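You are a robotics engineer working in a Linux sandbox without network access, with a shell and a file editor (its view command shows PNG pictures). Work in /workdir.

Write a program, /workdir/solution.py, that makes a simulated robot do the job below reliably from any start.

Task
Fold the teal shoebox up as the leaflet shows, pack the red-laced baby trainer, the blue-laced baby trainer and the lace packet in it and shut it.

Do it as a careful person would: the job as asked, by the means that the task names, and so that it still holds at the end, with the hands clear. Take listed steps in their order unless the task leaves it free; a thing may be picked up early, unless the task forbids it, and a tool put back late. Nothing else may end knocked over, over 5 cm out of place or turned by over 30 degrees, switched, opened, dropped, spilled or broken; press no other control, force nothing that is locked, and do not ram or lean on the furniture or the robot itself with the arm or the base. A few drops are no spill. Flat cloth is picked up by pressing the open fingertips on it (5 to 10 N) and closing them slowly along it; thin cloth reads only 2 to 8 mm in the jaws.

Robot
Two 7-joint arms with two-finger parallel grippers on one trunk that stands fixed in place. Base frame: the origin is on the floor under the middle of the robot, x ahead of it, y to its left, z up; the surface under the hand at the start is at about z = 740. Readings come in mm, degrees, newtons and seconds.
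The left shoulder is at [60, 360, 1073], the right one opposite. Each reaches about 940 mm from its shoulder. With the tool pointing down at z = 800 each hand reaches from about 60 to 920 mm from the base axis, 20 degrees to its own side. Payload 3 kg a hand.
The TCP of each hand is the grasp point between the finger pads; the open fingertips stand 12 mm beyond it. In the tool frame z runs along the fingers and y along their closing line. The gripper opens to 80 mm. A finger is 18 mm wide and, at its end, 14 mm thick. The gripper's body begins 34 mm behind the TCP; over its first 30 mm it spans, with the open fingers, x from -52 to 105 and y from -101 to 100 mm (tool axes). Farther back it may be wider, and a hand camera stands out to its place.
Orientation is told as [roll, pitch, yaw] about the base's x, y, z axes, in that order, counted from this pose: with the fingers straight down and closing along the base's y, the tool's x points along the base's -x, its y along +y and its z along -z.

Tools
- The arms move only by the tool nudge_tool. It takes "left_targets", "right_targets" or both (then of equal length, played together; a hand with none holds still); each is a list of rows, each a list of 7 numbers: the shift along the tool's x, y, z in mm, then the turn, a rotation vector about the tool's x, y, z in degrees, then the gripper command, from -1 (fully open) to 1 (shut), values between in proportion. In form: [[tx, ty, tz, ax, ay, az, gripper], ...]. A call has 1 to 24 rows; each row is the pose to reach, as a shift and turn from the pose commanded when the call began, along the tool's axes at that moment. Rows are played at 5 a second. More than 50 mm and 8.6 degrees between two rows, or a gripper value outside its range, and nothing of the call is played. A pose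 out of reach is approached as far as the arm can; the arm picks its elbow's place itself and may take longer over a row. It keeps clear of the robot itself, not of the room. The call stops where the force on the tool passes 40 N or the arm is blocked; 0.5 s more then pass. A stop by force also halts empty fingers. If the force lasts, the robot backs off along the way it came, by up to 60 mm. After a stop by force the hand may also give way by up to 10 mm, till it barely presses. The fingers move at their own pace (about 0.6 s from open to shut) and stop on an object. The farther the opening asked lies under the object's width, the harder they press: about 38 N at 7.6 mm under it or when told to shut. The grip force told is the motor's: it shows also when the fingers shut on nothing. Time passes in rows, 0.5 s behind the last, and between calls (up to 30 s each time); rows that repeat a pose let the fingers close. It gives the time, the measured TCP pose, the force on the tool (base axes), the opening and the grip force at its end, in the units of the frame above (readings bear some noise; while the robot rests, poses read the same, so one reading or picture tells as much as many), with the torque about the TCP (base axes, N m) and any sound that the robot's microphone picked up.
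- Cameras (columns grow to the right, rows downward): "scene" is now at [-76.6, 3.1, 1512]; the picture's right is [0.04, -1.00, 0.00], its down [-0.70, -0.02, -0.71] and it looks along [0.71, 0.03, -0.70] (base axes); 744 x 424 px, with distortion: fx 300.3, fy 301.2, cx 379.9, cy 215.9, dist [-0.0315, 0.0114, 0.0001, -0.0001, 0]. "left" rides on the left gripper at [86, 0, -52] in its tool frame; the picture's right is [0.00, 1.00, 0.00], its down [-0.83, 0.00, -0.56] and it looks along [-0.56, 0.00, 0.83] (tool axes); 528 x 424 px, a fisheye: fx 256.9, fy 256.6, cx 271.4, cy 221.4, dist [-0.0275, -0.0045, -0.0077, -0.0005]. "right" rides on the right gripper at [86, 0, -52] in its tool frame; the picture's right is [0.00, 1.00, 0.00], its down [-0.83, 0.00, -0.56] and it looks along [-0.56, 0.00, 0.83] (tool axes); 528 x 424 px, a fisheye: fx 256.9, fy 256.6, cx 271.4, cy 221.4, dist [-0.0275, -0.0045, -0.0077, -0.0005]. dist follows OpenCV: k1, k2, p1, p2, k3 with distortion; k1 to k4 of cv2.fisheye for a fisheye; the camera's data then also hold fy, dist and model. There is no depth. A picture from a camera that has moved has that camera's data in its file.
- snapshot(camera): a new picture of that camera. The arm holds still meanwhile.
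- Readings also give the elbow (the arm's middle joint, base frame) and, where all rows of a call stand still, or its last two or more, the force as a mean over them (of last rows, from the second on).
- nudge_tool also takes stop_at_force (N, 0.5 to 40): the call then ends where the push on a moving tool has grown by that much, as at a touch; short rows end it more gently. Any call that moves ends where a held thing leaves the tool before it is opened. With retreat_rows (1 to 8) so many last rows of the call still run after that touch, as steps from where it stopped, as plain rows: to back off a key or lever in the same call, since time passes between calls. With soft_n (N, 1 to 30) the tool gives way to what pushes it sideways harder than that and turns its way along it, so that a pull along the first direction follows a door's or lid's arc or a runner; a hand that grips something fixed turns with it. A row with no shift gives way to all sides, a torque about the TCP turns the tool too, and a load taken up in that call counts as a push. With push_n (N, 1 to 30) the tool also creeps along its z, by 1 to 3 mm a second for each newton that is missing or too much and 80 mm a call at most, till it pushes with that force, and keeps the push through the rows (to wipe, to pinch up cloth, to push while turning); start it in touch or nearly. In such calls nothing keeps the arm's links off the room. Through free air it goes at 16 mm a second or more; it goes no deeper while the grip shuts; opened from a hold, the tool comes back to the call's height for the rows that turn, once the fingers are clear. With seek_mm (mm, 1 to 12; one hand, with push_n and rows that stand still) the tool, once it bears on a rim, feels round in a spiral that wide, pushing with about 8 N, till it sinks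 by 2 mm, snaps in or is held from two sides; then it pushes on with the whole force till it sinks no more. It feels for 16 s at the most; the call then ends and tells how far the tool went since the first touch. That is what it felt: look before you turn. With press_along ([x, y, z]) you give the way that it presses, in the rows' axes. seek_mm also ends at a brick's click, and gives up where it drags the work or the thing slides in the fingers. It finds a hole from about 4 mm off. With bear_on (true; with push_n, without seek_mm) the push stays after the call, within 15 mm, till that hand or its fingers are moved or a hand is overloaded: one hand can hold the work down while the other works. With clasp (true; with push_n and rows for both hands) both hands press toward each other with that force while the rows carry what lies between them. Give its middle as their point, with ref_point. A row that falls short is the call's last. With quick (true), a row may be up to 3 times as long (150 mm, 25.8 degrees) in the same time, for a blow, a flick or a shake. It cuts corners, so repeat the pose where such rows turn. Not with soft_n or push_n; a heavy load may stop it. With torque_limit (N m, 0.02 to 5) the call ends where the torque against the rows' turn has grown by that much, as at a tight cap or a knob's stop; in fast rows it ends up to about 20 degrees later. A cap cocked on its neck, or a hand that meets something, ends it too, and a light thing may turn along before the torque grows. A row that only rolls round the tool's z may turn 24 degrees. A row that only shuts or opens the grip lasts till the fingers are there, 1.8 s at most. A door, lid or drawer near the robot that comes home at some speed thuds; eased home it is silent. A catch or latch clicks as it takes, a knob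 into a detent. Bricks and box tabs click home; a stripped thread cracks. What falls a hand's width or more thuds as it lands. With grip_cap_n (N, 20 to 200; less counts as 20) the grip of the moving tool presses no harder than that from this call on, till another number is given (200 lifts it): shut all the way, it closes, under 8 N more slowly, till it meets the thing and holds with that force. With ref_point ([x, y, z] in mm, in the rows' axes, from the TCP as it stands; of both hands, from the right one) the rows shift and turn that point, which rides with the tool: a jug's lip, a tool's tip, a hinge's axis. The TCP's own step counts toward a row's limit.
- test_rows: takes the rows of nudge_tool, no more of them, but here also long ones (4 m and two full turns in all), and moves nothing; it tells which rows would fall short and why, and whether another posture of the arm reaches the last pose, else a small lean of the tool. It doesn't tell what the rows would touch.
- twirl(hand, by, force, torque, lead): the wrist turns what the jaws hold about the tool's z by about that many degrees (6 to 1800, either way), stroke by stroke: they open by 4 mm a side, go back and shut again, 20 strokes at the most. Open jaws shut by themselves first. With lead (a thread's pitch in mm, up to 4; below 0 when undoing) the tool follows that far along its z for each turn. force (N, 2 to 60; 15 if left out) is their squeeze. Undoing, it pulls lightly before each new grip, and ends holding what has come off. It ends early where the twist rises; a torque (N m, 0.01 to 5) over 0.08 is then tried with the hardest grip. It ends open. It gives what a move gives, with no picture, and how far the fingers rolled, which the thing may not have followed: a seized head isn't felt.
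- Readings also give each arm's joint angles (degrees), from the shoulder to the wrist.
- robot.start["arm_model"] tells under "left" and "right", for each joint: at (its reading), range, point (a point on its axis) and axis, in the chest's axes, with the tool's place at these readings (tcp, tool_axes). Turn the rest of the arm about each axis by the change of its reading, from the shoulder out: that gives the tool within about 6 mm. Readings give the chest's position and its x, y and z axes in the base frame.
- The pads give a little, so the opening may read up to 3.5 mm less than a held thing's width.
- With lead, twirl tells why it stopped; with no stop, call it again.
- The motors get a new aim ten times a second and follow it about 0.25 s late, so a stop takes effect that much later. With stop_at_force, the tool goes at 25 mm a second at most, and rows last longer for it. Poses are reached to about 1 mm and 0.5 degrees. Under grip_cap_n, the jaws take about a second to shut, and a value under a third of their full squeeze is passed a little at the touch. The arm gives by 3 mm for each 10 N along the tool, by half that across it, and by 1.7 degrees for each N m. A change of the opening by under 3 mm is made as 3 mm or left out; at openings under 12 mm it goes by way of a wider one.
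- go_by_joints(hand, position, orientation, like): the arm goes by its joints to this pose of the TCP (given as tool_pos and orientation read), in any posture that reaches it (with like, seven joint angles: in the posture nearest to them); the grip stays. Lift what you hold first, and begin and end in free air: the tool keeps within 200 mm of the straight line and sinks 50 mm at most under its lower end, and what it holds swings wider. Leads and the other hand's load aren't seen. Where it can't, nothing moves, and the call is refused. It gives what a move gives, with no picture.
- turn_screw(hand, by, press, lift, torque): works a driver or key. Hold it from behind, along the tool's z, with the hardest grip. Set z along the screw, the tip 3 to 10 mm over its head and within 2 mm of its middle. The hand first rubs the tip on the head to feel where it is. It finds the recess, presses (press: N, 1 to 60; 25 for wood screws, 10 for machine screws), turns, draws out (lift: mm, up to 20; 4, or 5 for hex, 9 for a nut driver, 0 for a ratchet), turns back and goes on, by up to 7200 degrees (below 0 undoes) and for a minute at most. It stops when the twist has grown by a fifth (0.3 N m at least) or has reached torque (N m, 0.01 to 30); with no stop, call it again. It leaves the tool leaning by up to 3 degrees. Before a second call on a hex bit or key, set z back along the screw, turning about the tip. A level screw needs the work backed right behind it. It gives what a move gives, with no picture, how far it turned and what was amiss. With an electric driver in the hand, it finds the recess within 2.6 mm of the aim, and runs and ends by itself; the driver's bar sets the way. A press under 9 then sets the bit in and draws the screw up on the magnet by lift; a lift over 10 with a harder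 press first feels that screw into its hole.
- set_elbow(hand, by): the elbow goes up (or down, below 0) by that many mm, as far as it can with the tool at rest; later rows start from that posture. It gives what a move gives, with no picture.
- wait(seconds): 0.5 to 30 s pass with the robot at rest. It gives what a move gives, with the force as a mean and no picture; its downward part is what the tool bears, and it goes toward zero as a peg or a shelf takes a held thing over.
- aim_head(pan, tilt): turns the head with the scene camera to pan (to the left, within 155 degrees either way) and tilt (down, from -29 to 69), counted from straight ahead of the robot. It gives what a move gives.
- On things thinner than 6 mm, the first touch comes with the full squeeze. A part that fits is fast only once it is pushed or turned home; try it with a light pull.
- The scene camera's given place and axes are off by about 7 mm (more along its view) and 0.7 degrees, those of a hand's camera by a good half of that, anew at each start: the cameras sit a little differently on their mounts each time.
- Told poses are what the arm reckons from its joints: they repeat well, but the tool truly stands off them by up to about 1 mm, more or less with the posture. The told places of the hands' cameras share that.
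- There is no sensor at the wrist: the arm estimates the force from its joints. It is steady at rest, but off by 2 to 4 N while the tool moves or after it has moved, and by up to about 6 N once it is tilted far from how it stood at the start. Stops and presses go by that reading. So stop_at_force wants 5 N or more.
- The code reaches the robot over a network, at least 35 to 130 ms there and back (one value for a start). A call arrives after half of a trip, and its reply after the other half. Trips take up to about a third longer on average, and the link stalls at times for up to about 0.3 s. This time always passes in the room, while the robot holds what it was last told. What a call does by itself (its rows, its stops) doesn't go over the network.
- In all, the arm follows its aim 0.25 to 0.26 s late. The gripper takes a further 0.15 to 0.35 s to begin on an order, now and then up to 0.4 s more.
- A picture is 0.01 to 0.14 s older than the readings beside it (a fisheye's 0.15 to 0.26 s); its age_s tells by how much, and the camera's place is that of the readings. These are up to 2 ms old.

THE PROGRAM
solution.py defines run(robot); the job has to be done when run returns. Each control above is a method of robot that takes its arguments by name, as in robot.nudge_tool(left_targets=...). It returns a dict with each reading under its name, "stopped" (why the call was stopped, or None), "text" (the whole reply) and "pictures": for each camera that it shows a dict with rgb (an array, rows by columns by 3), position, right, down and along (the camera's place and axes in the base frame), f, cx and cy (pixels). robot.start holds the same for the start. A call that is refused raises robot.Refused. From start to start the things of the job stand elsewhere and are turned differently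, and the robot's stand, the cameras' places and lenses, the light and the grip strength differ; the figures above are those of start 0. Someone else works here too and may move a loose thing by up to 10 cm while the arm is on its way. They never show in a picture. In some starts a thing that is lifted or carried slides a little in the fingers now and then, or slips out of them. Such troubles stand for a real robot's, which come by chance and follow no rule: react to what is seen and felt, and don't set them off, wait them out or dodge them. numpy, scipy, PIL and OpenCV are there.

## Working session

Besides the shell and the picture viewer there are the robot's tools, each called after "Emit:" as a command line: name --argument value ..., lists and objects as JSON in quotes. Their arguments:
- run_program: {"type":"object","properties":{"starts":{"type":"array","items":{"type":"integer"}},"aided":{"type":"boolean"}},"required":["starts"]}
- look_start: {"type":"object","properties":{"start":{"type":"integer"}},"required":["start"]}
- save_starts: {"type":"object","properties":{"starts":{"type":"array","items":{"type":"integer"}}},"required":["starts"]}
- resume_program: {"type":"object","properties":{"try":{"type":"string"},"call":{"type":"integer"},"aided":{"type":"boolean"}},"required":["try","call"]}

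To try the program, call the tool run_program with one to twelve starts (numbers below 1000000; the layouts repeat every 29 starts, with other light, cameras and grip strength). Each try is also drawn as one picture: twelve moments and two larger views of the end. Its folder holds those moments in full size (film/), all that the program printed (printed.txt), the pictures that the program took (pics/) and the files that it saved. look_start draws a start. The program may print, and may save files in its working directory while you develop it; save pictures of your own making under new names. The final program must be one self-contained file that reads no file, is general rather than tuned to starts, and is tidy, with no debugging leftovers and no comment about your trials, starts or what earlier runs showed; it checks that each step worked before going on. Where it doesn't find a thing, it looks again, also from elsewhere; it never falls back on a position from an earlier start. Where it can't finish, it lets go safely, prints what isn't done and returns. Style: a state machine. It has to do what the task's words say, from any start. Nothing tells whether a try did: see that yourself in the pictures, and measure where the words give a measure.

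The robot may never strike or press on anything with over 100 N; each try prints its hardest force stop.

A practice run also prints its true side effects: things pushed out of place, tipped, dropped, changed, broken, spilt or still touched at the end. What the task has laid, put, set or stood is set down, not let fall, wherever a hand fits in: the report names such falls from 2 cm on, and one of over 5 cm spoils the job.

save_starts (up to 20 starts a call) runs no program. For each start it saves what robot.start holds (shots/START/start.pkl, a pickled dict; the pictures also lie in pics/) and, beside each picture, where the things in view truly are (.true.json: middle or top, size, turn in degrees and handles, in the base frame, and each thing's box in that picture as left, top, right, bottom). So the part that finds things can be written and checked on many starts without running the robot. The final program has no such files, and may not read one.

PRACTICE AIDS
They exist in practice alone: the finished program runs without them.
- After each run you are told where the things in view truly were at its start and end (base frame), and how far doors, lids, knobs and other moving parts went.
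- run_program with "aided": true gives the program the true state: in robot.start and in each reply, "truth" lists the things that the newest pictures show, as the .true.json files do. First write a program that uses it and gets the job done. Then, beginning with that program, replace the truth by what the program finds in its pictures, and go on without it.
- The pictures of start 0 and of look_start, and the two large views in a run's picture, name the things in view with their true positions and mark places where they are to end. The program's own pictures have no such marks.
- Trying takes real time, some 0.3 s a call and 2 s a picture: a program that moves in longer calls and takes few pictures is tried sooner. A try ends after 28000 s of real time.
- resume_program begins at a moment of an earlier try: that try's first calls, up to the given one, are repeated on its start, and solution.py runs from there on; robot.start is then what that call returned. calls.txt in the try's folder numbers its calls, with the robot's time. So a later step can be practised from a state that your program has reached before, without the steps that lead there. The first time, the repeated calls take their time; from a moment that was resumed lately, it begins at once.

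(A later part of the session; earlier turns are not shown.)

Emit:
run_program --starts '[1053,1054,1055,1056,1057,1058,1059,1060,1061,1062,1063,1064]'

```text
start 1053: the program ran to its end; ended at 770 s after 426 calls; force stops 0; side effects: none; picture: runs/109_start1053/film.png
truly, at the start (base frame, mm): teal shoebox middle [580.0, -11.0, 747.0], turned -90.0 degrees; red-laced baby trainer middle [766.0, 187.0, 766.0], turned 71.0 degrees; teal shoebox inside top [584.0, -11.0, 748.0], turned -90.0 degrees; blue-laced baby trainer middle [777.0, -222.0, 766.0], turned -26.0 degrees; lace packet middle [591.0, -252.0, 755.0], turned -64.0 degrees; teal shoebox left inner wall middle [580.0, 165.0, 747.0], turned to -0.0 degrees (shut 90.0, open 0.0); teal shoebox left wall top middle [580.0, 135.0, 747.0], turned to -0.0 degrees (shut 90.0, open 0.0); teal shoebox left outer wall middle [580.0, 104.0, 747.0], turned to 0.0 degrees (shut 90.0, open 0.0); teal shoebox left back ear middle [663.0, 97.0, 747.0], turned to 0.0 degrees (shut 90.0, open 0.0); teal shoebox right inner wall middle [580.0, -186.0, 747.0], turned to -0.0 degrees (shut 90.0, open 0.0); teal shoebox left front ear middle [497.0, 97.0, 747.0], turned to -0.0 degrees (shut 90.0, open 0.0); teal shoebox right front ear middle [497.0, -119.0, 747.0], turned to -0.0 degrees (shut 90.0, open 0.0); teal shoebox right wall top middle [580.0, -156.0, 747.0], turned to -0.0 degrees (shut 90.0, open 0.0); teal shoebox left lid wing middle [750.0, 88.0, 747.0], turned to 0.0 degrees (shut 90.0, open 0.0); teal shoebox right outer wall middle [580.0, -125.0, 747.0], turned to 0.0 degrees (shut 90.0, open 0.0); teal shoebox back wall middle [664.0, -11.0, 747.0], turned to -0.0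 degrees (shut 90.0, open 0.0)
truly, at the end (base frame, mm): teal shoebox left wall top middle [540.0, 78.0, 804.0], turned to 87.3 degrees (shut 90.0, open 0.0); teal shoebox right wall top middle [556.0, -89.0, 804.0], turned to 88.2 degrees (shut 90.0, open 0.0); teal shoebox left lid wing middle [541.0, 69.0, 781.0], turned to 99.0 degrees (shut 90.0, open 0.0); teal shoebox right lid wing middle [555.0, -81.0, 781.0], turned to 92.9 degrees (shut 90.0, open 0.0); teal shoebox left outer wall middle [540.0, 81.0, 776.0], turned to 89.5 degrees (shut 90.0, open 0.0); teal shoebox right outer wall middle [556.0, -91.0, 776.0], turned to 89.5 degrees (shut 90.0, open 0.0); teal shoebox left inner wall middle [541.0, 75.0, 776.0], turned to 92.0 degrees (shut 90.0, open 0.0); teal shoebox right inner wall middle [556.0, -86.0, 776.0], turned to 91.1 degrees (shut 90.0, open 0.0); teal shoebox lid middle [549.0, -5.0, 802.0], turned to 91.4 degrees (shut 90.0, open 0.0); teal shoebox front wall middle [492.0, -10.0, 775.0], turned to 89.4 degrees (shut 90.0, open 0.0); packing kit board middle [656.0, -10.0, 743.0], turned -90.0 degrees
truly, parts that move: teal shoebox left inner wall turns from 90 (shut) to 0 (open) degrees: -0 at the start, -0 to 98.3 on the way, 92 at the end; teal shoebox left wall top turns from 90 (shut) to 0 (open) degrees: -0 at the start, -0.1 to 103.5 on the way, 87.3 at the end; teal shoebox left outer wall turns from 90 (shut) to 0 (open) degrees: 0 at the start, -2.7 to 90.5 on the way, 89.5 at the end; teal shoebox left back ear turns from 90 (shut) to 0 (open) degrees: 0 at the start, -34.2 to 161.8 on the way, 89.5 at the end; teal shoebox right inner wall turns from 90 (shut) to 0 (open) degrees: -0 at the start, -0 to 100.5 on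 the way, 91.1 at the end; teal shoebox left front ear turns from 90 (shut) to 0 (open) degrees: -0 at the start, -0 to 172 on the way, 89.5 at the end; teal shoebox right front ear turns from 90 (shut) to 0 (open) degrees: -0 at the start, -0 to 172 on the way, 89.5 at the end; teal shoebox right wall top turns from 90 (shut) to 0 (open) degrees: -0 at the start, -0.1 to 94.3 on the way, 88.2 at the end
The box is folded, packed and shut.

start 1054: the program ran to its end; ended at 776 s after 447 calls; force stops 0; side effects: none; picture: runs/109_start1054/film.png
truly, at the start (base frame, mm): teal shoebox middle [619.0, -70.0, 747.0], turned 24.0 degrees; red-laced baby trainer middle [750.0, 169.0, 766.0], turned 95.0 degrees; teal shoebox inside top [617.0, -66.0, 748.0], turned 24.0 degrees; blue-laced baby trainer middle [704.0, -309.0, 766.0], turned -90.0 degrees; lace packet middle [450.0, -324.0, 755.0], turned -131.0 degrees; teal shoebox tuck flap middle [518.0, 157.0, 747.0], turned to 0.0 degrees (shut 90.0, open 0.0); teal shoebox lid middle [550.0, 83.0, 747.0], turned to 0.0 degrees (shut 90.0, open 0.0); teal shoebox left lid wing middle [459.0, 45.0, 747.0], turned to 0.0 degrees (shut 90.0, open 0.0); teal shoebox right lid wing middle [640.0, 125.0, 747.0], turned to 0.0 degrees (shut 90.0, open 0.0); teal shoebox left front ear middle [554.0, -190.0, 747.0], turned to -0.0 degrees (shut 90.0, open 0.0); teal shoebox back wall middle [584.0, 7.0, 747.0], turned to -0.0 degrees (shut 90.0, open 0.0); teal shoebox left back ear middle [486.0, -38.0, 747.0], turned to 0.0 degrees (shut 90.0, open 0.0); teal shoebox left inner wall middle [458.0, -141.0, 747.0], turned to -0.0 degrees (shut 90.0, open 0.0); teal shoebox left wall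 top middle [486.0, -129.0, 747.0], turned to -0.0 degrees (shut 90.0, open 0.0); teal shoebox right back ear middle [684.0, 50.0, 747.0], turned to 0.0 degrees (shut 90.0, open 0.0); teal shoebox left outer wall middle [514.0, -117.0, 747.0], turned to 0.0 degrees (shut 90.0, open 0.0)
truly, at the end (base frame, mm): teal shoebox left wall top middle [500.0, 80.0, 804.0], turned to 88.1 degrees (shut 90.0, open 0.0); teal shoebox right wall top middle [516.0, -87.0, 804.0], turned to 87.7 degrees (shut 90.0, open 0.0); teal shoebox right lid wing middle [515.0, -79.0, 781.0], turned to 93.0 degrees (shut 90.0, open 0.0); teal shoebox left lid wing middle [500.0, 71.0, 781.0], turned to 98.6 degrees (shut 90.0, open 0.0); teal shoebox right outer wall middle [517.0, -89.0, 776.0], turned to 89.5 degrees (shut 90.0, open 0.0); teal shoebox left outer wall middle [500.0, 82.0, 776.0], turned to 89.6 degrees (shut 90.0, open 0.0); teal shoebox right inner wall middle [516.0, -84.0, 776.0], turned to 92.0 degrees (shut 90.0, open 0.0); teal shoebox left inner wall middle [500.0, 78.0, 776.0], turned to 91.9 degrees (shut 90.0, open 0.0); teal shoebox lid middle [508.0, -3.0, 802.0], turned to 91.3 degrees (shut 90.0, open 0.0); teal shoebox back wall middle [563.0, 2.0, 776.0], turned to 90.8 degrees (shut 90.0, open 0.0); teal shoebox front wall middle [452.0, -9.0, 775.0], turned to 89.4 degrees (shut 90.0, open 0.0); packing kit board middle [613.0, -49.0, 743.0], turned -89.0 degrees
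truly, parts that move: teal shoebox tuck flap turns from 90 (shut) to 0 (open) degrees: 0 at the start, -0.3 to 114 on the way, 88 at the end; teal shoebox lid turns from 90 (shut) to 0 (open) degrees: 0 at the start, -1.5 to 91.5 on the way, 91.3 at the end; teal shoebox left lid wing turns from 90 (shut) to 0 (open) degrees: 0 at the start, -0.3 to 172 on the way, 98.6 at the end; teal shoebox right lid wing turns from 90 (shut) to 0 (open) degrees: 0 at the start, 0 to 172 on the way, 93 at the end; teal shoebox left front ear turns from 90 (shut) to 0 (open) degrees: -0 at the start, -0.1 to 172 on the way, 89.5 at the end; teal shoebox back wall turns from 90 (shut) to 0 (open) degrees: -0 at the start, -0.1 to 155.5 on the way, 90.8 at the end; teal shoebox left back ear turns from 90 (shut) to 0 (open) degrees: 0 at the start, -33.2 to 163.6 on the way, 89.5 at the end; teal shoebox left inner wall turns from 90 (shut) to 0 (open) degrees: -0 at the start, -0 to 105.5 on the way, 91.9 at the end
Trying to pack the lace packet: the thing has slipped out of the fingers.
The box is folded, packed and shut.

start 1055: the program ran to its end; ended at 757 s after 429 calls; force stops 0; side effects: none; picture: runs/109_start1055/film.png
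truly, at the start (base frame, mm): teal shoebox middle [588.0, 28.0, 747.0], turned -89.0 degrees; red-laced baby trainer middle [724.0, 322.0, 766.0], turned -53.0 degrees; teal shoebox inside top [592.0, 28.0, 748.0], turned -89.0 degrees; blue-laced baby trainer middle [721.0, -190.0, 766.0], turned -171.0 degrees; lace packet middle [624.0, -347.0, 755.0], turned 113.0 degrees; teal shoebox left front ear middle [503.0, 134.0, 747.0], turned to -0.0 degrees (shut 90.0, open 0.0); teal shoebox left inner wall middle [585.0, 203.0, 747.0], turned to -0.0 degrees (shut 90.0, open 0.0); teal shoebox left wall top middle [586.0, 173.0, 747.0], turned to -0.0 degrees (shut 90.0, open 0.0); teal shoebox left outer wall middle [586.0, 142.0, 747.0], turned to 0.0 degrees (shut 90.0, open 0.0); teal shoebox front wall middle [504.0, 26.0, 747.0], turned to 0.0 degrees (shut 90.0, open 0.0); teal shoebox left back ear middle [669.0, 137.0, 747.0], turned to 0.0 degrees (shut 90.0, open 0.0); teal shoebox right inner wall middle [590.0, -148.0, 747.0], turned to -0.0 degrees (shut 90.0, open 0.0); teal shoebox right wall top middle [590.0, -118.0, 747.0], turned to -0.0 degrees (shut 90.0, open 0.0); teal shoebox right front ear middle [507.0, -82.0, 747.0], turned to -0.0 degrees (shut 90.0, open 0.0); packing kit board middle [663.0, 29.0, 743.0], turned -89.0 degrees; teal shoebox back wall middle [672.0, 29.0, 747.0], turned to -0.0 degrees (shut 90.0, open 0.0)
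truly, at the end (base frame, mm): teal shoebox right wall top middle [553.0, -95.0, 804.0], turned to 87.4 degrees (shut 90.0, open 0.0); teal shoebox left wall top middle [526.0, 70.0, 804.0], turned to 88.3 degrees (shut 90.0, open 0.0); teal shoebox right lid wing middle [551.0, -88.0, 781.0], turned to 92.6 degrees (shut 90.0, open 0.0); teal shoebox left lid wing middle [527.0, 62.0, 781.0], turned to 94.4 degrees (shut 90.0, open 0.0); teal shoebox right outer wall middle [553.0, -97.0, 776.0], turned to 89.5 degrees (shut 90.0, open 0.0); teal shoebox right inner wall middle [552.0, -92.0, 776.0], turned to 91.9 degrees (shut 90.0, open 0.0); teal shoebox left outer wall middle [526.0, 73.0, 776.0], turned to 89.6 degrees (shut 90.0, open 0.0); teal shoebox left inner wall middle [527.0, 68.0, 776.0], turned to 91.9 degrees (shut 90.0, open 0.0); teal shoebox lid middle [540.0, -12.0, 802.0], turned to 91.2 degrees (shut 90.0, open 0.0); teal shoebox front wall middle [484.0, -21.0, 775.0], turned to 89.4 degrees (shut 90.0, open 0.0); packing kit board middle [663.0, 29.0, 743.0], turned -89.0 degrees
truly, parts that move: teal shoebox left front ear turns from 90 (shut) to 0 (open) degrees: -0 at the start, -0 to 172 on the way, 89.5 at the end; teal shoebox left inner wall turns from 90 (shut) to 0 (open) degrees: -0 at the start, -0 to 96.9 on the way, 91.9 at the end; teal shoebox left wall top turns from 90 (shut) to 0 (open) degrees: -0 at the start, -0.1 to 103.8 on the way, 88.3 at the end; teal shoebox left outer wall turns from 90 (shut) to 0 (open) degrees: 0 at the start, -2 to 90.5 on the way, 89.6 at the end; teal shoebox front wall turns from 90 (shut) to 0 (open) degrees: 0 at the start, 0 to 126.7 on the way, 89.4 at the end; teal shoebox left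 back ear turns from 90 (shut) to 0 (open) degrees: 0 at the start, -29 to 162.3 on the way, 89.5 at the end; teal shoebox right inner wall turns from 90 (shut) to 0 (open) degrees: -0 at the start, -0 to 105.3 on the way, 91.9 at the end; teal shoebox right wall top turns from 90 (shut) to 0 (open) degrees: -0 at the start, -0.1 to 87.5 on the way, 87.4 at the end
The box is folded, packed and shut.

start 1056: the program ran to its end; ended at 876 s after 494 calls; force stops 1, the hardest at 40 N; side effects: none; picture: runs/109_start1056/film.png
truly, at the start (base frame, mm): teal shoebox middle [561.0, 32.0, 747.0], turned -127.0 degrees; red-laced baby trainer middle [667.0, 293.0, 766.0], turned 76.0 degrees; teal shoebox inside top [564.0, 30.0, 748.0], turned -127.0 degrees; blue-laced baby trainer middle [726.0, -265.0, 766.0], turned 131.0 degrees; lace packet middle [534.0, -303.0, 755.0], turned -40.0 degrees; teal shoebox left front ear middle [560.0, 168.0, 747.0], turned to -0.0 degrees (shut 90.0, open 0.0); teal shoebox front wall middle [494.0, 83.0, 747.0], turned to 0.0 degrees (shut 90.0, open 0.0); teal shoebox left outer wall middle [630.0, 123.0, 747.0], turned to 0.0 degrees (shut 90.0, open 0.0); teal shoebox right lid wing middle [636.0, -149.0, 747.0], turned to 0.0 degrees (shut 90.0, open 0.0); teal shoebox left wall top middle [649.0, 148.0, 747.0], turned to -0.0 degrees (shut 90.0, open 0.0); teal shoebox left inner wall middle [667.0, 172.0, 747.0], turned to -0.0 degrees (shut 90.0, open 0.0); packing kit board middle [610.0, 25.0, 743.0], turned -90.0 degrees; teal shoebox right back ear middle [562.0, -104.0, 747.0], turned to 0.0 degrees (shut 90.0, open 0.0); teal shoebox right front ear middle [430.0, -4.0, 747.0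], turned to -0.0 degrees (shut 90.0, open 0.0); teal shoebox left back ear middle [692.0, 68.0, 747.0], turned to 0.0 degrees (shut 90.0, open 0.0); teal shoebox back wall middle [628.0, -19.0, 747.0], turned to -0.0 degrees (shut 90.0, open 0.0)
truly, at the end (base frame, mm): teal shoebox right wall top middle [516.0, -88.0, 804.0], turned to 86.7 degrees (shut 90.0, open 0.0); teal shoebox left wall top middle [499.0, 79.0, 804.0], turned to 95.7 degrees (shut 90.0, open 0.0); teal shoebox right lid wing middle [515.0, -82.0, 781.0], turned to 90.9 degrees (shut 90.0, open 0.0); teal shoebox left lid wing middle [500.0, 68.0, 781.0], turned to 100.9 degrees (shut 90.0, open 0.0); teal shoebox left outer wall middle [499.0, 81.0, 776.0], turned to 89.6 degrees (shut 90.0, open 0.0); teal shoebox right outer wall middle [517.0, -90.0, 776.0], turned to 89.5 degrees (shut 90.0, open 0.0); teal shoebox right inner wall middle [516.0, -85.0, 776.0], turned to 92.6 degrees (shut 90.0, open 0.0); teal shoebox left inner wall middle [500.0, 76.0, 776.0], turned to 84.7 degrees (shut 90.0, open 0.0); teal shoebox lid middle [508.0, -5.0, 802.0], turned to 91.3 degrees (shut 90.0, open 0.0); teal shoebox front wall middle [452.0, -10.0, 775.0], turned to 89.4 degrees (shut 90.0, open 0.0); teal shoebox back wall middle [563.0, 1.0, 776.0], turned to 90.9 degrees (shut 90.0, open 0.0); packing kit board middle [611.0, 25.0, 743.0], turned -90.0 degrees
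truly, parts that move: teal shoebox left front ear turns from 90 (shut) to 0 (open) degrees: -0 at the start, -0 to 172 on the way, 89.5 at the end; teal shoebox front wall turns from 90 (shut) to 0 (open) degrees: 0 at the start, 0 to 125.3 on the way, 89.4 at the end; teal shoebox left outer wall turns from 90 (shut) to 0 (open) degrees: 0 at the start, -2.4 to 90.5 on the way, 89.6 at the end; teal shoebox right lid wing turns from 90 (shut) to 0 (open) degrees: 0 at the start, 0 to 172 on the way, 90.9 at the end; teal shoebox left wall top turns from 90 (shut) to 0 (open) degrees: -0 at the start, -0.1 to 103.6 on the way, 95.7 at the end; teal shoebox left inner wall turns from 90 (shut) to 0 (open) degrees: -0 at the start, -0 to 105 on the way, 84.7 at the end; teal shoebox right back ear turns from 90 (shut) to 0 (open) degrees: 0 at the start, -30 to 164.2 on the way, 89.5 at the end; teal shoebox right front ear turns from 90 (shut) to 0 (open) degrees: -0 at the start, -0 to 172 on the way, 89.5 at the end
A push on the wall ends early: the arm was stopped: stopped in row 1 (left hand): the force on the tool passed its limit at 40 N (the readings are from after the stop); the commanded pose is now the measured one.
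Trying to pack the red-laced trainer: the thing has slipped out of the fingers.
The box is folded, packed and shut.

start 1057: the program ran to its end; ended at 759 s after 438 calls; force stops 0; side effects: none; picture: runs/109_start1057/film.png
truly, at the start (base frame, mm): teal shoebox middle [585.0, 25.0, 747.0], turned -90.0 degrees; red-laced baby trainer middle [769.0, 258.0, 766.0], turned 121.0 degrees; teal shoebox inside top [589.0, 25.0, 748.0], turned -90.0 degrees; blue-laced baby trainer middle [721.0, -239.0, 766.0], turned 5.0 degrees; lace packet middle [545.0, -328.0, 755.0], turned 105.0 degrees; teal shoebox left back ear middle [668.0, 133.0, 747.0], turned to 0.0 degrees (shut 90.0, open 0.0); teal shoebox left wall top middle [585.0, 170.0, 747.0], turned to -0.0 degrees (shut 90.0, open 0.0); teal shoebox left outer wall middle [585.0, 139.0, 747.0], turned to 0.0 degrees (shut 90.0, open 0.0); teal shoebox left lid wing middle [755.0, 124.0, 747.0], turned to 0.0 degrees (shut 90.0, open 0.0); teal shoebox left inner wall middle [585.0, 201.0, 747.0], turned to -0.0 degrees (shut 90.0, open 0.0); teal shoebox back wall middle [670.0, 25.0, 747.0], turned to -0.0 degrees (shut 90.0, open 0.0); packing kit board middle [660.0, 25.0, 743.0], turned -90.0 degrees; teal shoebox lid middle [753.0, 25.0, 747.0], turned to 0.0 degrees (shut 90.0, open 0.0); teal shoebox left front ear middle [502.0, 133.0, 747.0], turned to -0.0 degrees (shut 90.0, open 0.0); teal shoebox right inner wall middle [585.0, -151.0, 747.0], turned to -0.0 degrees (shut 90.0, open 0.0); teal shoebox right wall top middle [585.0, -120.0, 747.0], turned to -0.0 degrees (shut 90.0, open 0.0)
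truly, at the end (base frame, mm): teal shoebox right wall top middle [572.0, -91.0, 804.0], turned to 87.3 degrees (shut 90.0, open 0.0); teal shoebox left wall top middle [549.0, 75.0, 804.0], turned to 88.2 degrees (shut 90.0, open 0.0); teal shoebox right lid wing middle [571.0, -84.0, 781.0], turned to 93.3 degrees (shut 90.0, open 0.0); teal shoebox left lid wing middle [549.0, 66.0, 781.0], turned to 98.0 degrees (shut 90.0, open 0.0); teal shoebox right outer wall middle [573.0, -93.0, 776.0], turned to 89.5 degrees (shut 90.0, open 0.0); teal shoebox right inner wall middle [572.0, -88.0, 776.0], turned to 92.0 degrees (shut 90.0, open 0.0); teal shoebox left outer wall middle [548.0, 77.0, 776.0], turned to 89.6 degrees (shut 90.0, open 0.0); teal shoebox left inner wall middle [549.0, 72.0, 776.0], turned to 92.0 degrees (shut 90.0, open 0.0); teal shoebox lid middle [561.0, -8.0, 802.0], turned to 91.3 degrees (shut 90.0, open 0.0); teal shoebox front wall middle [505.0, -16.0, 775.0], turned to 89.4 degrees (shut 90.0, open 0.0); packing kit board middle [661.0, 25.0, 743.0], turned -90.0 degrees
truly, parts that move: teal shoebox left back ear turns from 90 (shut) to 0 (open) degrees: 0 at the start, -29.6 to 162.8 on the way, 89.5 at the end; teal shoebox left wall top turns from 90 (shut) to 0 (open) degrees: -0 at the start, -0.1 to 103.8 on the way, 88.2 at the end; teal shoebox left outer wall turns from 90 (shut) to 0 (open) degrees: 0 at the start, -2 to 90.5 on the way, 89.6 at the end; teal shoebox left lid wing turns from 90 (shut) to 0 (open) degrees: 0 at the start, 0 to 172 on the way, 98 at the end; teal shoebox left inner wall turns from 90 (shut) to 0 (open) degrees: -0 at the start, -0 to 102.5 on the way, 92 at the end; teal shoebox back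 wall turns from 90 (shut) to 0 (open) degrees: -0 at the start, -0.1 to 154.8 on the way, 89.3 at the end; teal shoebox lid turns from 90 (shut) to 0 (open) degrees: 0 at the start, 0 to 91.5 on the way, 91.3 at the end; teal shoebox left front ear turns from 90 (shut) to 0 (open) degrees: -0 at the start, -0 to 172 on the way, 89.5 at the end
The box is folded, packed and shut.

start 1058: the program ran to its end; ended at 847 s after 517 calls; force stops 2, the hardest at 40 N; side effects: none; picture: runs/109_start1058/film.png
truly, at the start (base frame, mm): teal shoebox middle [534.0, -9.0, 747.0], turned -90.0 degrees; red-laced baby trainer middle [749.0, 172.0, 766.0], turned -87.0 degrees; teal shoebox inside top [538.0, -9.0, 748.0], turned -90.0 degrees; blue-laced baby trainer middle [724.0, -235.0, 766.0], turned 25.0 degrees; lace packet middle [465.0, -259.0, 755.0], turned 115.0 degrees; teal shoebox left inner wall middle [533.0, 166.0, 747.0], turned to -0.0 degrees (shut 90.0, open 0.0); teal shoebox left wall top middle [533.0, 136.0, 747.0], turned to -0.0 degrees (shut 90.0, open 0.0); teal shoebox left outer wall middle [533.0, 105.0, 747.0], turned to 0.0 degrees (shut 90.0, open 0.0); teal shoebox left front ear middle [450.0, 98.0, 747.0], turned to -0.0 degrees (shut 90.0, open 0.0); teal shoebox left back ear middle [616.0, 99.0, 747.0], turned to 0.0 degrees (shut 90.0, open 0.0); teal shoebox right inner wall middle [534.0, -185.0, 747.0], turned to -0.0 degrees (shut 90.0, open 0.0); teal shoebox front wall middle [449.0, -10.0, 747.0], turned to 0.0 degrees (shut 90.0, open 0.0); teal shoebox right wall top middle [534.0, -155.0, 747.0], turned to -0.0 degrees (shut 90.0, open 0.0); teal shoebox left lid wing middle [703.0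, 90.0, 747.0], turned to 0.0 degrees (shut 90.0, open 0.0); teal shoebox back wall middle [618.0, -9.0, 747.0], turned to -0.0 degrees (shut 90.0, open 0.0); packing kit board middle [609.0, -9.0, 743.0], turned -90.0 degrees
truly, at the end (base frame, mm): teal shoebox left wall top middle [496.0, 113.0, 804.0], turned to 89.3 degrees (shut 90.0, open 0.0); teal shoebox right wall top middle [513.0, -53.0, 804.0], turned to 88.6 degrees (shut 90.0, open 0.0); teal shoebox right lid wing middle [512.0, -46.0, 781.0], turned to 92.3 degrees (shut 90.0, open 0.0); teal shoebox left lid wing middle [496.0, 103.0, 781.0], turned to 100.3 degrees (shut 90.0, open 0.0); teal shoebox left outer wall middle [496.0, 115.0, 776.0], turned to 89.6 degrees (shut 90.0, open 0.0); teal shoebox right outer wall middle [513.0, -56.0, 776.0], turned to 89.5 degrees (shut 90.0, open 0.0); teal shoebox left inner wall middle [496.0, 111.0, 776.0], turned to 91.1 degrees (shut 90.0, open 0.0); teal shoebox right inner wall middle [513.0, -51.0, 776.0], turned to 90.7 degrees (shut 90.0, open 0.0); teal shoebox lid middle [505.0, 30.0, 802.0], turned to 91.2 degrees (shut 90.0, open 0.0); teal shoebox back wall middle [560.0, 35.0, 776.0], turned to 90.9 degrees (shut 90.0, open 0.0); teal shoebox front wall middle [449.0, 24.0, 775.0], turned to 89.5 degrees (shut 90.0, open 0.0); packing kit board middle [609.0, -9.0, 743.0], turned -90.0 degrees
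truly, parts that move: teal shoebox left inner wall turns from 90 (shut) to 0 (open) degrees: -0 at the start, -0 to 105.9 on the way, 91.1 at the end; teal shoebox left wall top turns from 90 (shut) to 0 (open) degrees: -0 at the start, -0.1 to 103.7 on the way, 89.3 at the end; teal shoebox left outer wall turns from 90 (shut) to 0 (open) degrees: 0 at the start, -2.4 to 90.5 on the way, 89.6 at the end; teal shoebox left front ear turns from 90 (shut) to 0 (open) degrees: -0 at the start, -0.1 to 172 on the way, 89.5 at the end; teal shoebox left back ear turns from 90 (shut) to 0 (open) degrees: 0 at the start, -35.2 to 162.1 on the way, 89.5 at the end; teal shoebox right inner wall turns from 90 (shut) to 0 (open) degrees: -0 at the start, -0 to 104.6 on the way, 90.7 at the end; teal shoebox front wall turns from 90 (shut) to 0 (open) degrees: 0 at the start, 0 to 124.8 on the way, 89.5 at the end; teal shoebox right wall top turns from 90 (shut) to 0 (open) degrees: -0 at the start, -0.1 to 96.6 on the way, 88.6 at the end
A push on the wall ends early: the arm was stopped: stopped in row 1 (left hand): the force on the tool passed its limit at 40 N (the readings are from after the stop); the commanded pose is now the measured one.
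A push on the wall ends early: the arm was stopped: stopped in row 1 (left hand): the force on the tool passed its limit at 40 N (the readings are from after the stop); the commanded pose is now the measured one.
Trying to pack the red-laced trainer: the thing has slipped out of the fingers.
Trying to pack the blue-laced trainer: the thing has slipped out of the fingers.
The box is folded, packed and shut.

start 1059: the program ran to its end; ended at 809 s after 447 calls; force stops 0; side effects: none; picture: runs/109_start1059/film.png
truly, at the start (base frame, mm): teal shoebox middle [649.0, 63.0, 747.0], turned 160.0 degrees; red-laced baby trainer middle [703.0, 267.0, 766.0], turned -26.0 degrees; teal shoebox inside top [648.0, 59.0, 748.0], turned 160.0 degrees; blue-laced baby trainer middle [808.0, -276.0, 766.0], turned 139.0 degrees; lace packet middle [682.0, -329.0, 755.0], turned 151.0 degrees; teal shoebox right inner wall middle [484.0, 123.0, 747.0], turned to -0.0 degrees (shut 90.0, open 0.0); teal shoebox right wall top middle [512.0, 113.0, 747.0], turned to -0.0 degrees (shut 90.0, open 0.0); teal shoebox right outer wall middle [541.0, 102.0, 747.0], turned to 0.0 degrees (shut 90.0, open 0.0); teal shoebox right front ear middle [576.0, 178.0, 747.0], turned to -0.0 degrees (shut 90.0, open 0.0); stiff brush middle [371.0, -948.0, 802.0], turned 79.0 degrees; teal shoebox right back ear middle [519.0, 22.0, 747.0], turned to 0.0 degrees (shut 90.0, open 0.0); teal shoebox front wall middle [678.0, 142.0, 747.0], turned to 0.0 degrees (shut 90.0, open 0.0); teal shoebox back wall middle [620.0, -16.0, 747.0], turned to -0.0 degrees (shut 90.0, open 0.0); packing kit board middle [660.0, 25.0, 743.0], turned -90.0 degrees; teal shoebox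 right lid wing middle [498.0, -63.0, 747.0], turned to 0.0 degrees (shut 90.0, open 0.0); teal shoebox lid middle [592.0, -95.0, 747.0], turned to 0.0 degrees (shut 90.0, open 0.0)
truly, at the end (base frame, mm): teal shoebox right wall top middle [564.0, -87.0, 804.0], turned to 89.4 degrees (shut 90.0, open 0.0); teal shoebox left wall top middle [547.0, 80.0, 804.0], turned to 88.0 degrees (shut 90.0, open 0.0); teal shoebox right lid wing middle [562.0, -80.0, 782.0], turned to 93.0 degrees (shut 90.0, open 0.0); teal shoebox left lid wing middle [546.0, 73.0, 782.0], turned to 91.9 degrees (shut 90.0, open 0.0); teal shoebox right outer wall middle [564.0, -89.0, 776.0], turned to 89.6 degrees (shut 90.0, open 0.0); teal shoebox left outer wall middle [546.0, 82.0, 776.0], turned to 89.5 degrees (shut 90.0, open 0.0); teal shoebox right inner wall middle [563.0, -85.0, 776.0], turned to 90.6 degrees (shut 90.0, open 0.0); teal shoebox left inner wall middle [547.0, 77.0, 776.0], turned to 91.3 degrees (shut 90.0, open 0.0); teal shoebox lid middle [556.0, -4.0, 803.0], turned to 90.2 degrees (shut 90.0, open 0.0); teal shoebox front wall middle [499.0, -9.0, 775.0], turned to 89.6 degrees (shut 90.0, open 0.0); packing kit board middle [661.0, 25.0, 743.0], turned -90.0 degrees
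truly, parts that move: teal shoebox right inner wall turns from 90 (shut) to 0 (open) degrees: -0 at the start, -0 to 98.7 on the way, 90.6 at the end; teal shoebox right wall top turns from 90 (shut) to 0 (open) degrees: -0 at the start, -0.1 to 96 on the way, 89.4 at the end; teal shoebox right outer wall turns from 90 (shut) to 0 (open) degrees: 0 at the start, -2 to 90.5 on the way, 89.6 at the end; teal shoebox right front ear turns from 90 (shut) to 0 (open) degrees: -0 at the start, -0 to 172 on the way, 89.5 at the end; teal shoebox right back ear turns from 90 (shut) to 0 (open) degrees: 0 at the start, -32.6 to 163.5 on the way, 89.5 at the end; teal shoebox front wall turns from 90 (shut) to 0 (open) degrees: 0 at the start, 0 to 125.2 on the way, 89.6 at the end; teal shoebox back wall turns from 90 (shut) to 0 (open) degrees: -0 at the start, -0.1 to 155.1 on the way, 90.8 at the end; teal shoebox right lid wing turns from 90 (shut) to 0 (open) degrees: 0 at the start, 0 to 172 on the way, 93 at the end
The box is folded, packed and shut.

start 1060: the program ran to its end; ended at 759 s after 428 calls; force stops 0; side effects: none; picture: runs/109_start1060/film.png
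truly, at the start (base frame, mm): teal shoebox middle [587.0, 24.0, 747.0], turned -103.0 degrees; red-laced baby trainer middle [775.0, 270.0, 766.0], turned 122.0 degrees; teal shoebox inside top [591.0, 23.0, 748.0], turned -103.0 degrees; blue-laced baby trainer middle [742.0, -293.0, 766.0], turned 157.0 degrees; lace packet middle [598.0, -260.0, 755.0], turned -52.0 degrees; teal shoebox left inner wall middle [628.0, 195.0, 747.0], turned to -0.0 degrees (shut 90.0, open 0.0); teal shoebox left wall top middle [621.0, 165.0, 747.0], turned to -0.0 degrees (shut 90.0, open 0.0); teal shoebox left outer wall middle [614.0, 135.0, 747.0], turned to 0.0 degrees (shut 90.0, open 0.0); teal shoebox left back ear middle [693.0, 110.0, 747.0], turned to 0.0 degrees (shut 90.0, open 0.0); teal shoebox left front ear middle [532.0, 148.0, 747.0], turned to -0.0 degrees (shut 90.0, open 0.0); teal shoebox right inner wall middle [547.0, -147.0, 747.0], turned to -0.0 degrees (shut 90.0, open 0.0); teal shoebox right wall top middle [554.0, -117.0, 747.0], turned to -0.0 degrees (shut 90.0, open 0.0); teal shoebox left lid wing middle [775.0, 81.0, 747.0], turned to 0.0 degrees (shut 90.0, open 0.0); teal shoebox right outer wall middle [561.0, -87.0, 747.0], turned to 0.0 degrees (shut 90.0, open 0.0); teal shoebox right back ear middle [643.0, -100.0, 747.0], turned to 0.0 degrees (shut 90.0, open 0.0); teal shoebox back wall middle [670.0, 4.0, 747.0], turned to -0.0 degrees (shut 90.0, open 0.0)
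truly, at the end (base frame, mm): teal shoebox left wall top middle [555.0, 111.0, 804.0], turned to 89.6 degrees (shut 90.0, open 0.0); teal shoebox right wall top middle [568.0, -56.0, 804.0], turned to 88.4 degrees (shut 90.0, open 0.0); teal shoebox left lid wing middle [556.0, 101.0, 781.0], turned to 100.3 degrees (shut 90.0, open 0.0); teal shoebox right lid wing middle [567.0, -49.0, 781.0], turned to 92.2 degrees (shut 90.0, open 0.0); teal shoebox left outer wall middle [555.0, 113.0, 776.0], turned to 89.5 degrees (shut 90.0, open 0.0); teal shoebox left inner wall middle [556.0, 108.0, 776.0], turned to 89.7 degrees (shut 90.0, open 0.0); teal shoebox right outer wall middle [568.0, -58.0, 776.0], turned to 89.5 degrees (shut 90.0, open 0.0); teal shoebox right inner wall middle [567.0, -53.0, 776.0], turned to 90.9 degrees (shut 90.0, open 0.0); teal shoebox lid middle [562.0, 28.0, 802.0], turned to 91.5 degrees (shut 90.0, open 0.0); teal shoebox front wall middle [505.0, 23.0, 775.0], turned to 89.8 degrees (shut 90.0, open 0.0); packing kit board middle [668.0, -11.0, 743.0], turned -90.0 degrees
truly, parts that move: teal shoebox left inner wall turns from 90 (shut) to 0 (open) degrees: -0 at the start, -0 to 96.2 on the way, 89.7 at the end; teal shoebox left wall top turns from 90 (shut) to 0 (open) degrees: -0 at the start, -0.1 to 103.6 on the way, 89.6 at the end; teal shoebox left outer wall turns from 90 (shut) to 0 (open) degrees: 0 at the start, -2.5 to 90.5 on the way, 89.5 at the end; teal shoebox left back ear turns from 90 (shut) to 0 (open) degrees: 0 at the start, -29.8 to 162.9 on the way, 89.5 at the end; teal shoebox left front ear turns from 90 (shut) to 0 (open) degrees: -0 at the start, -0 to 172 on the way, 89.5 at the end; teal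 shoebox right inner wall turns from 90 (shut) to 0 (open) degrees: -0 at the start, -0 to 100.8 on the way, 90.9 at the end; teal shoebox right wall top turns from 90 (shut) to 0 (open) degrees: -0 at the start, -0.1 to 97.4 on the way, 88.4 at the end; teal shoebox left lid wing turns from 90 (shut) to 0 (open) degrees: 0 at the start, -0.1 to 172 on the way, 100.3 at the end
The box is folded, packed and shut.

start 1061: the program ran to its end; ended at 738 s after 405 calls; force stops 0; side effects: none; picture: runs/109_start1061/film.png
truly, at the start (base frame, mm): teal shoebox middle [608.0, -87.0, 747.0], turned -3.0 degrees; red-laced baby trainer middle [655.0, 275.0, 766.0], turned -90.0 degrees; teal shoebox inside top [608.0, -83.0, 748.0], turned -3.0 degrees; blue-laced baby trainer middle [664.0, -295.0, 766.0], turned 135.0 degrees; lace packet middle [469.0, -377.0, 755.0], turned -54.0 degrees; teal shoebox left front ear middle [495.0, -163.0, 747.0], turned to -0.0 degrees (shut 90.0, open 0.0); teal shoebox left lid wing middle [519.0, 88.0, 747.0], turned to 0.0 degrees (shut 90.0, open 0.0); teal shoebox lid middle [618.0, 81.0, 747.0], turned to 0.0 degrees (shut 90.0, open 0.0); teal shoebox tuck flap middle [623.0, 161.0, 747.0], turned to 0.0 degrees (shut 90.0, open 0.0); teal shoebox front wall middle [603.0, -171.0, 747.0], turned to 0.0 degrees (shut 90.0, open 0.0); teal shoebox back wall middle [613.0, -2.0, 747.0], turned to -0.0 degrees (shut 90.0, open 0.0); teal shoebox left back ear middle [505.0, 2.0, 747.0], turned to 0.0 degrees (shut 90.0, open 0.0); packing kit board middle [610.0, -25.0, 743.0], turned -90.0 degrees; teal shoebox right lid wing middle [717.0, 77.0, 747.0], turned to 0.0 degrees (shut 90.0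, open 0.0); teal shoebox left wall top middle [463.0, -78.0, 747.0], turned to -0.0 degrees (shut 90.0, open 0.0); teal shoebox left outer wall middle [494.0, -80.0, 747.0], turned to 0.0 degrees (shut 90.0, open 0.0)
truly, at the end (base frame, mm): teal shoebox right wall top middle [519.0, -84.0, 804.0], turned to 89.1 degrees (shut 90.0, open 0.0); teal shoebox left wall top middle [503.0, 83.0, 804.0], turned to 88.5 degrees (shut 90.0, open 0.0); teal shoebox right lid wing middle [518.0, -77.0, 781.0], turned to 92.9 degrees (shut 90.0, open 0.0); teal shoebox left lid wing middle [503.0, 72.0, 781.0], turned to 100.1 degrees (shut 90.0, open 0.0); teal shoebox right outer wall middle [520.0, -86.0, 776.0], turned to 89.6 degrees (shut 90.0, open 0.0); teal shoebox left outer wall middle [503.0, 85.0, 776.0], turned to 89.5 degrees (shut 90.0, open 0.0); teal shoebox right inner wall middle [519.0, -82.0, 776.0], turned to 91.1 degrees (shut 90.0, open 0.0); teal shoebox left inner wall middle [503.0, 80.0, 776.0], turned to 90.9 degrees (shut 90.0, open 0.0); teal shoebox lid middle [511.0, -1.0, 802.0], turned to 91.2 degrees (shut 90.0, open 0.0); teal shoebox front wall middle [455.0, -6.0, 775.0], turned to 89.3 degrees (shut 90.0, open 0.0); packing kit board middle [611.0, -25.0, 743.0], turned -90.0 degrees
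truly, parts that move: teal shoebox left front ear turns from 90 (shut) to 0 (open) degrees: -0 at the start, -0.1 to 172 on the way, 89.5 at the end; teal shoebox left lid wing turns from 90 (shut) to 0 (open) degrees: 0 at the start, 0 to 172 on the way, 100.1 at the end; teal shoebox lid turns from 90 (shut) to 0 (open) degrees: 0 at the start, -0.9 to 91.4 on the way, 91.2 at the end; teal shoebox tuck flap turns from 90 (shut) to 0 (open) degrees: 0 at the start, -0.1 to 114 on the way, 88.2 at the end; teal shoebox front wall turns from 90 (shut) to 0 (open) degrees: 0 at the start, 0 to 124.6 on the way, 89.3 at the end; teal shoebox back wall turns from 90 (shut) to 0 (open) degrees: -0 at the start, -0.1 to 154.9 on the way, 89.1 at the end; teal shoebox left back ear turns from 90 (shut) to 0 (open) degrees: 0 at the start, -30.7 to 165.2 on the way, 89.5 at the end; teal shoebox right lid wing turns from 90 (shut) to 0 (open) degrees: 0 at the start, 0 to 172 on the way, 92.9 at the end
The box is folded, packed and shut.

start 1062: the program ran to its end; ended at 718 s after 403 calls; force stops 0; side effects: none; picture: runs/109_start1062/film.png
truly, at the start (base frame, mm): teal shoebox middle [626.0, -30.0, 747.0], turned -13.0 degrees; red-laced baby trainer middle [652.0, 301.0, 766.0], turned -90.0 degrees; teal shoebox inside top [627.0, -26.0, 748.0], turned -13.0 degrees; blue-laced baby trainer middle [739.0, -270.0, 766.0], turned -166.0 degrees; lace packet middle [631.0, -324.0, 755.0], turned 162.0 degrees; teal shoebox left front ear middle [502.0, -86.0, 747.0], turned to -0.0 degrees (shut 90.0, open 0.0); teal shoebox front wall middle [607.0, -112.0, 747.0], turned to 0.0 degrees (shut 90.0, open 0.0); teal shoebox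 left lid wing middle [568.0, 158.0, 747.0], turned to 0.0 degrees (shut 90.0, open 0.0); teal shoebox right front ear middle [712.0, -135.0, 747.0], turned to -0.0 degrees (shut 90.0, open 0.0); teal shoebox left outer wall middle [514.0, -4.0, 747.0], turned to 0.0 degrees (shut 90.0, open 0.0); teal shoebox left back ear middle [540.0, 76.0, 747.0], turned to 0.0 degrees (shut 90.0, open 0.0); teal shoebox left wall top middle [484.0, 3.0, 747.0], turned to -0.0 degrees (shut 90.0, open 0.0); teal shoebox left inner wall middle [455.0, 10.0, 747.0], turned to -0.0 degrees (shut 90.0, open 0.0); packing kit board middle [608.0, 1.0, 743.0], turned -90.0 degrees; teal shoebox lid middle [664.0, 134.0, 747.0], turned to 0.0 degrees (shut 90.0, open 0.0); teal shoebox tuck flap middle [682.0, 212.0, 747.0], turned to 0.0 degrees (shut 90.0, open 0.0)
truly, at the end (base frame, mm): teal shoebox right wall top middle [514.0, -85.0, 804.0], turned to 88.8 degrees (shut 90.0, open 0.0); teal shoebox left wall top middle [501.0, 82.0, 804.0], turned to 88.3 degrees (shut 90.0, open 0.0); teal shoebox right lid wing middle [513.0, -80.0, 781.0], turned to 88.8 degrees (shut 90.0, open 0.0); teal shoebox right outer wall middle [514.0, -88.0, 776.0], turned to 89.6 degrees (shut 90.0, open 0.0); teal shoebox left lid wing middle [502.0, 70.0, 781.0], turned to 103.3 degrees (shut 90.0, open 0.0); teal shoebox right inner wall middle [514.0, -83.0, 776.0], turned to 91.3 degrees (shut 90.0, open 0.0); teal shoebox left outer wall middle [501.0, 84.0, 776.0], turned to 89.5 degrees (shut 90.0, open 0.0); teal shoebox left inner wall middle [502.0, 79.0, 776.0], turned to 91.0 degrees (shut 90.0, open 0.0); teal shoebox lid middle [508.0, -2.0, 802.0], turned to 91.3 degrees (shut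 90.0, open 0.0); teal shoebox front wall middle [451.0, -6.0, 775.0], turned to 89.4 degrees (shut 90.0, open 0.0); packing kit board middle [608.0, 1.0, 743.0], turned -90.0 degrees
truly, parts that move: teal shoebox left front ear turns from 90 (shut) to 0 (open) degrees: -0 at the start, -0 to 172 on the way, 89.5 at the end; teal shoebox front wall turns from 90 (shut) to 0 (open) degrees: 0 at the start, 0 to 125.2 on the way, 89.4 at the end; teal shoebox left lid wing turns from 90 (shut) to 0 (open) degrees: 0 at the start, 0 to 172 on the way, 103.3 at the end; teal shoebox right front ear turns from 90 (shut) to 0 (open) degrees: -0 at the start, -0 to 172 on the way, 89.5 at the end; teal shoebox left outer wall turns from 90 (shut) to 0 (open) degrees: 0 at the start, -2 to 90.5 on the way, 89.5 at the end; teal shoebox left back ear turns from 90 (shut) to 0 (open) degrees: 0 at the start, -36.2 to 162 on the way, 89.5 at the end; teal shoebox left wall top turns from 90 (shut) to 0 (open) degrees: -0 at the start, -0.1 to 103.5 on the way, 88.3 at the end; teal shoebox left inner wall turns from 90 (shut) to 0 (open) degrees: -0 at the start, -0 to 96.5 on the way, 91 at the end
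The box is folded, packed and shut.

start 1063: the program ran to its end; ended at 775 s after 447 calls; force stops 0; side effects: none; picture: runs/109_start1063/film.png
truly, at the start (base frame, mm): teal shoebox middle [586.0, 12.0, 747.0], turned -90.0 degrees; red-laced baby trainer middle [766.0, 211.0, 766.0], turned -68.0 degrees; teal shoebox inside top [590.0, 12.0, 748.0], turned -90.0 degrees; blue-laced baby trainer middle [791.0, -260.0, 766.0], turned 22.0 degrees; lace packet middle [658.0, -284.0, 755.0], turned -16.0 degrees; teal shoebox right inner wall middle [585.0, -163.0, 747.0], turned to -0.0 degrees (shut 90.0, open 0.0); teal shoebox right wall top middle [585.0, -133.0, 747.0], turned to -0.0 degrees (shut 90.0, open 0.0); teal shoebox right outer wall middle [586.0, -102.0, 747.0], turned to 0.0 degrees (shut 90.0, open 0.0); teal shoebox right front ear middle [503.0, -95.0, 747.0], turned to -0.0 degrees (shut 90.0, open 0.0); teal shoebox right back ear middle [669.0, -96.0, 747.0], turned to 0.0 degrees (shut 90.0, open 0.0); teal shoebox left front ear middle [504.0, 121.0, 747.0], turned to -0.0 degrees (shut 90.0, open 0.0); teal shoebox left outer wall middle [587.0, 127.0, 747.0], turned to 0.0 degrees (shut 90.0, open 0.0); teal shoebox left wall top middle [587.0, 158.0, 747.0], turned to -0.0 degrees (shut 90.0, open 0.0); teal shoebox left inner wall middle [587.0, 188.0, 747.0], turned to -0.0 degrees (shut 90.0, open 0.0); teal shoebox right lid wing middle [755.0, -87.0, 747.0], turned to 0.0 degrees (shut 90.0, open 0.0); teal shoebox front wall middle [502.0, 13.0, 747.0], turned to 0.0 degrees (shut 90.0, open 0.0)
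truly, at the end (base frame, mm): teal shoebox right wall top middle [563.0, -90.0, 804.0], turned to 88.1 degrees (shut 90.0, open 0.0); teal shoebox left wall top middle [548.0, 77.0, 804.0], turned to 87.9 degrees (shut 90.0, open 0.0); teal shoebox right lid wing middle [562.0, -83.0, 781.0], turned to 92.5 degrees (shut 90.0, open 0.0); teal shoebox right outer wall middle [563.0, -92.0, 776.0], turned to 89.5 degrees (shut 90.0, open 0.0); teal shoebox right inner wall middle [563.0, -87.0, 776.0], turned to 91.2 degrees (shut 90.0, open 0.0); teal shoebox left lid wing middle [548.0, 67.0, 781.0], turned to 99.1 degrees (shut 90.0, open 0.0); teal shoebox left outer wall middle [548.0, 79.0, 776.0], turned to 89.6 degrees (shut 90.0, open 0.0); teal shoebox left inner wall middle [548.0, 74.0, 776.0], turned to 92.3 degrees (shut 90.0, open 0.0); teal shoebox lid middle [556.0, -7.0, 802.0], turned to 91.3 degrees (shut 90.0, open 0.0); teal shoebox front wall middle [499.0, -12.0, 775.0], turned to 89.4 degrees (shut 90.0, open 0.0); packing kit board middle [662.0, 12.0, 743.0], turned -90.0 degrees
truly, parts that move: teal shoebox right inner wall turns from 90 (shut) to 0 (open) degrees: -0 at the start, -0 to 106.7 on the way, 91.2 at the end; teal shoebox right wall top turns from 90 (shut) to 0 (open) degrees: -0 at the start, -0.2 to 89.3 on the way, 88.1 at the end; teal shoebox right outer wall turns from 90 (shut) to 0 (open) degrees: 0 at the start, -1.5 to 90.5 on the way, 89.5 at the end; teal shoebox right front ear turns from 90 (shut) to 0 (open) degrees: -0 at the start, -0 to 172 on the way, 89.5 at the end; teal shoebox right back ear turns from 90 (shut) to 0 (open) degrees: 0 at the start, -28.2 to 163.1 on the way, 89.5 at the end; teal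 shoebox left front ear turns from 90 (shut) to 0 (open) degrees: -0 at the start, -0 to 172 on the way, 89.5 at the end; teal shoebox left outer wall turns from 90 (shut) to 0 (open) degrees: 0 at the start, -3.4 to 90.5 on the way, 89.6 at the end; teal shoebox left wall top turns from 90 (shut) to 0 (open) degrees: -0 at the start, -0.1 to 101.5 on the way, 87.9 at the end
The box is folded, packed and shut.

start 1064: the program ran to its end; ended at 963 s after 591 calls; force stops 1, the hardest at 40 N; side effects: none; picture: runs/109_start1064/film.png
truly, at the start (base frame, mm): teal shoebox middle [609.0, 64.0, 747.0], turned -75.0 degrees; red-laced baby trainer middle [784.0, 314.0, 766.0], turned -95.0 degrees; teal shoebox inside top [612.0, 65.0, 748.0], turned -75.0 degrees; blue-laced baby trainer middle [792.0, -215.0, 766.0], turned 92.0 degrees; lace packet middle [682.0, -303.0, 755.0], turned -3.0 degrees; teal shoebox left wall top middle [571.0, 204.0, 747.0], turned to -0.0 degrees (shut 90.0, open 0.0); teal shoebox left outer wall middle [579.0, 175.0, 747.0], turned to 0.0 degrees (shut 90.0, open 0.0); teal shoebox left inner wall middle [563.0, 234.0, 747.0], turned to -0.0 degrees (shut 90.0, open 0.0); teal shoebox left front ear middle [500.0, 147.0, 747.0], turned to -0.0 degrees (shut 90.0, open 0.0); teal shoebox left back ear middle [660.0, 190.0, 747.0], turned to 0.0 degrees (shut 90.0, open 0.0); teal shoebox front wall middle [527.0, 42.0, 747.0], turned to 0.0 degrees (shut 90.0, open 0.0); teal shoebox right inner wall middle [655.0, -105.0, 747.0], turned to -0.0 degrees (shut 90.0, open 0.0); teal shoebox back wall middle [690.0, 86.0, 747.0], turned to -0.0 degrees (shut 90.0, open 0.0); teal shoebox right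 wall top middle [647.0, -76.0, 747.0], turned to -0.0 degrees (shut 90.0, open 0.0); teal shoebox left lid wing middle [746.0, 204.0, 747.0], turned to 0.0 degrees (shut 90.0, open 0.0); packing kit board middle [671.0, 33.0, 743.0], turned -90.0 degrees
truly, at the end (base frame, mm): teal shoebox right wall top middle [576.0, -87.0, 804.0], turned to 87.5 degrees (shut 90.0, open 0.0); teal shoebox left wall top middle [561.0, 80.0, 804.0], turned to 88.2 degrees (shut 90.0, open 0.0); teal shoebox right lid wing middle [575.0, -80.0, 781.0], turned to 91.7 degrees (shut 90.0, open 0.0); teal shoebox left lid wing middle [561.0, 70.0, 781.0], turned to 97.9 degrees (shut 90.0, open 0.0); teal shoebox right outer wall middle [576.0, -90.0, 776.0], turned to 89.5 degrees (shut 90.0, open 0.0); teal shoebox right inner wall middle [576.0, -84.0, 776.0], turned to 91.7 degrees (shut 90.0, open 0.0); teal shoebox left outer wall middle [561.0, 82.0, 776.0], turned to 89.6 degrees (shut 90.0, open 0.0); teal shoebox left inner wall middle [561.0, 77.0, 776.0], turned to 92.0 degrees (shut 90.0, open 0.0); teal shoebox lid middle [569.0, -4.0, 802.0], turned to 91.3 degrees (shut 90.0, open 0.0); teal shoebox front wall middle [512.0, -9.0, 775.0], turned to 89.4 degrees (shut 90.0, open 0.0); teal shoebox tuck flap middle [515.0, -9.0, 774.0], turned to 88.2 degrees (shut 90.0, open 0.0); packing kit board middle [672.0, 33.0, 743.0], turned -90.0 degrees
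truly, parts that move: teal shoebox left wall top turns from 90 (shut) to 0 (open) degrees: -0 at the start, -0.1 to 103.8 on the way, 88.2 at the end; teal shoebox left outer wall turns from 90 (shut) to 0 (open) degrees: 0 at the start, -1.9 to 90.5 on the way, 89.6 at the end; teal shoebox left inner wall turns from 90 (shut) to 0 (open) degrees: -0 at the start, -0 to 97.8 on the way, 92 at the end; teal shoebox left front ear turns from 90 (shut) to 0 (open) degrees: -0 at the start, -0.1 to 172 on the way, 89.5 at the end; teal shoebox left back ear turns from 90 (shut) to 0 (open) degrees: 0 at the start, -29.1 to 162.9 on the way, 89.5 at the end; teal shoebox front wall turns from 90 (shut) to 0 (open) degrees: 0 at the start, 0 to 126.2 on the way, 89.4 at the end; teal shoebox right inner wall turns from 90 (shut) to 0 (open) degrees: -0 at the start, -0 to 123.2 on the way, 91.7 at the end; teal shoebox back wall turns from 90 (shut) to 0 (open) degrees: -0 at the start, -0.1 to 154.7 on the way, 91 at the end
Trying to roll and lock the right wall: the arm was stopped: stopped in row 8 (left hand): the force on the tool passed its limit at 40 N (the readings are from after the stop); the commanded pose is now the measured one.
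Trying to roll and lock the right wall: the tabs have not clicked.
The box is folded, packed and shut.
```

```bash
cd /workdir; cat dev/inside.py; python3 dev/inside.py 109
```

```text
import sys,os,cv2,numpy as np,glob,json
runs=sorted(glob.glob(f'runs/{sys.argv[1]}_start*'))
tiles=[];ends=[]
for r in runs:
    fs=sorted((f for f in os.listdir(r+'/pics') if f.endswith('.png')),key=lambda f:int(f.split('_')[0]))
    im=cv2.imread(f'{r}/pics/{fs[-5]}')
    hsv=cv2.cvtColor(im,cv2.COLOR_BGR2HSV); m=(hsv[...,0]>75)&(hsv[...,0]<105)&(hsv[...,1]>80)
    n,l,st,c=cv2.connectedComponentsWithStats(cv2.dilate(m.astype(np.uint8),np.ones((5,5)))); k=1+np.argmax(st[1:,4])
    x,y,w,h=st[k,:4]; cx,cy=x+w//2,y+h//2; s=110
    p=cv2.copyMakeBorder(im,s,s,s,s,cv2.BORDER_CONSTANT)[cy:cy+2*s,cx:cx+2*s]
    p=cv2.resize(p,(380,380),interpolation=cv2.INTER_CUBIC); p=(255*(p/255.)**.7).astype(np.uint8)
    cv2.putText(p,r[-4:]+' '+fs[-5][:-4],(5,18),0,.6,(0,255,255),2); tiles.append(p)
    e=cv2.imread(sorted(glob.glob(r+'/film/*.png'))[-1]); H,W=e.shape[:2]
    e=cv2.resize(e[int(H*.3):int(H*.85),int(W*.18):int(W*.78)],(500,262)); cv2.putText(e,r[-4:],(5,18),0,.6,(0,255,255),2); ends.append(e)
def g(t,n):
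    while len(t)%n: t.append(t[0]*0)
    return np.vstack([np.hstack(t[i:i+n]) for i in range(0,len(t),n)])
cv2.imwrite('/tmp/inside.png',g(tiles,4)); cv2.imwrite('/tmp/ends.png',g(ends,3))
```

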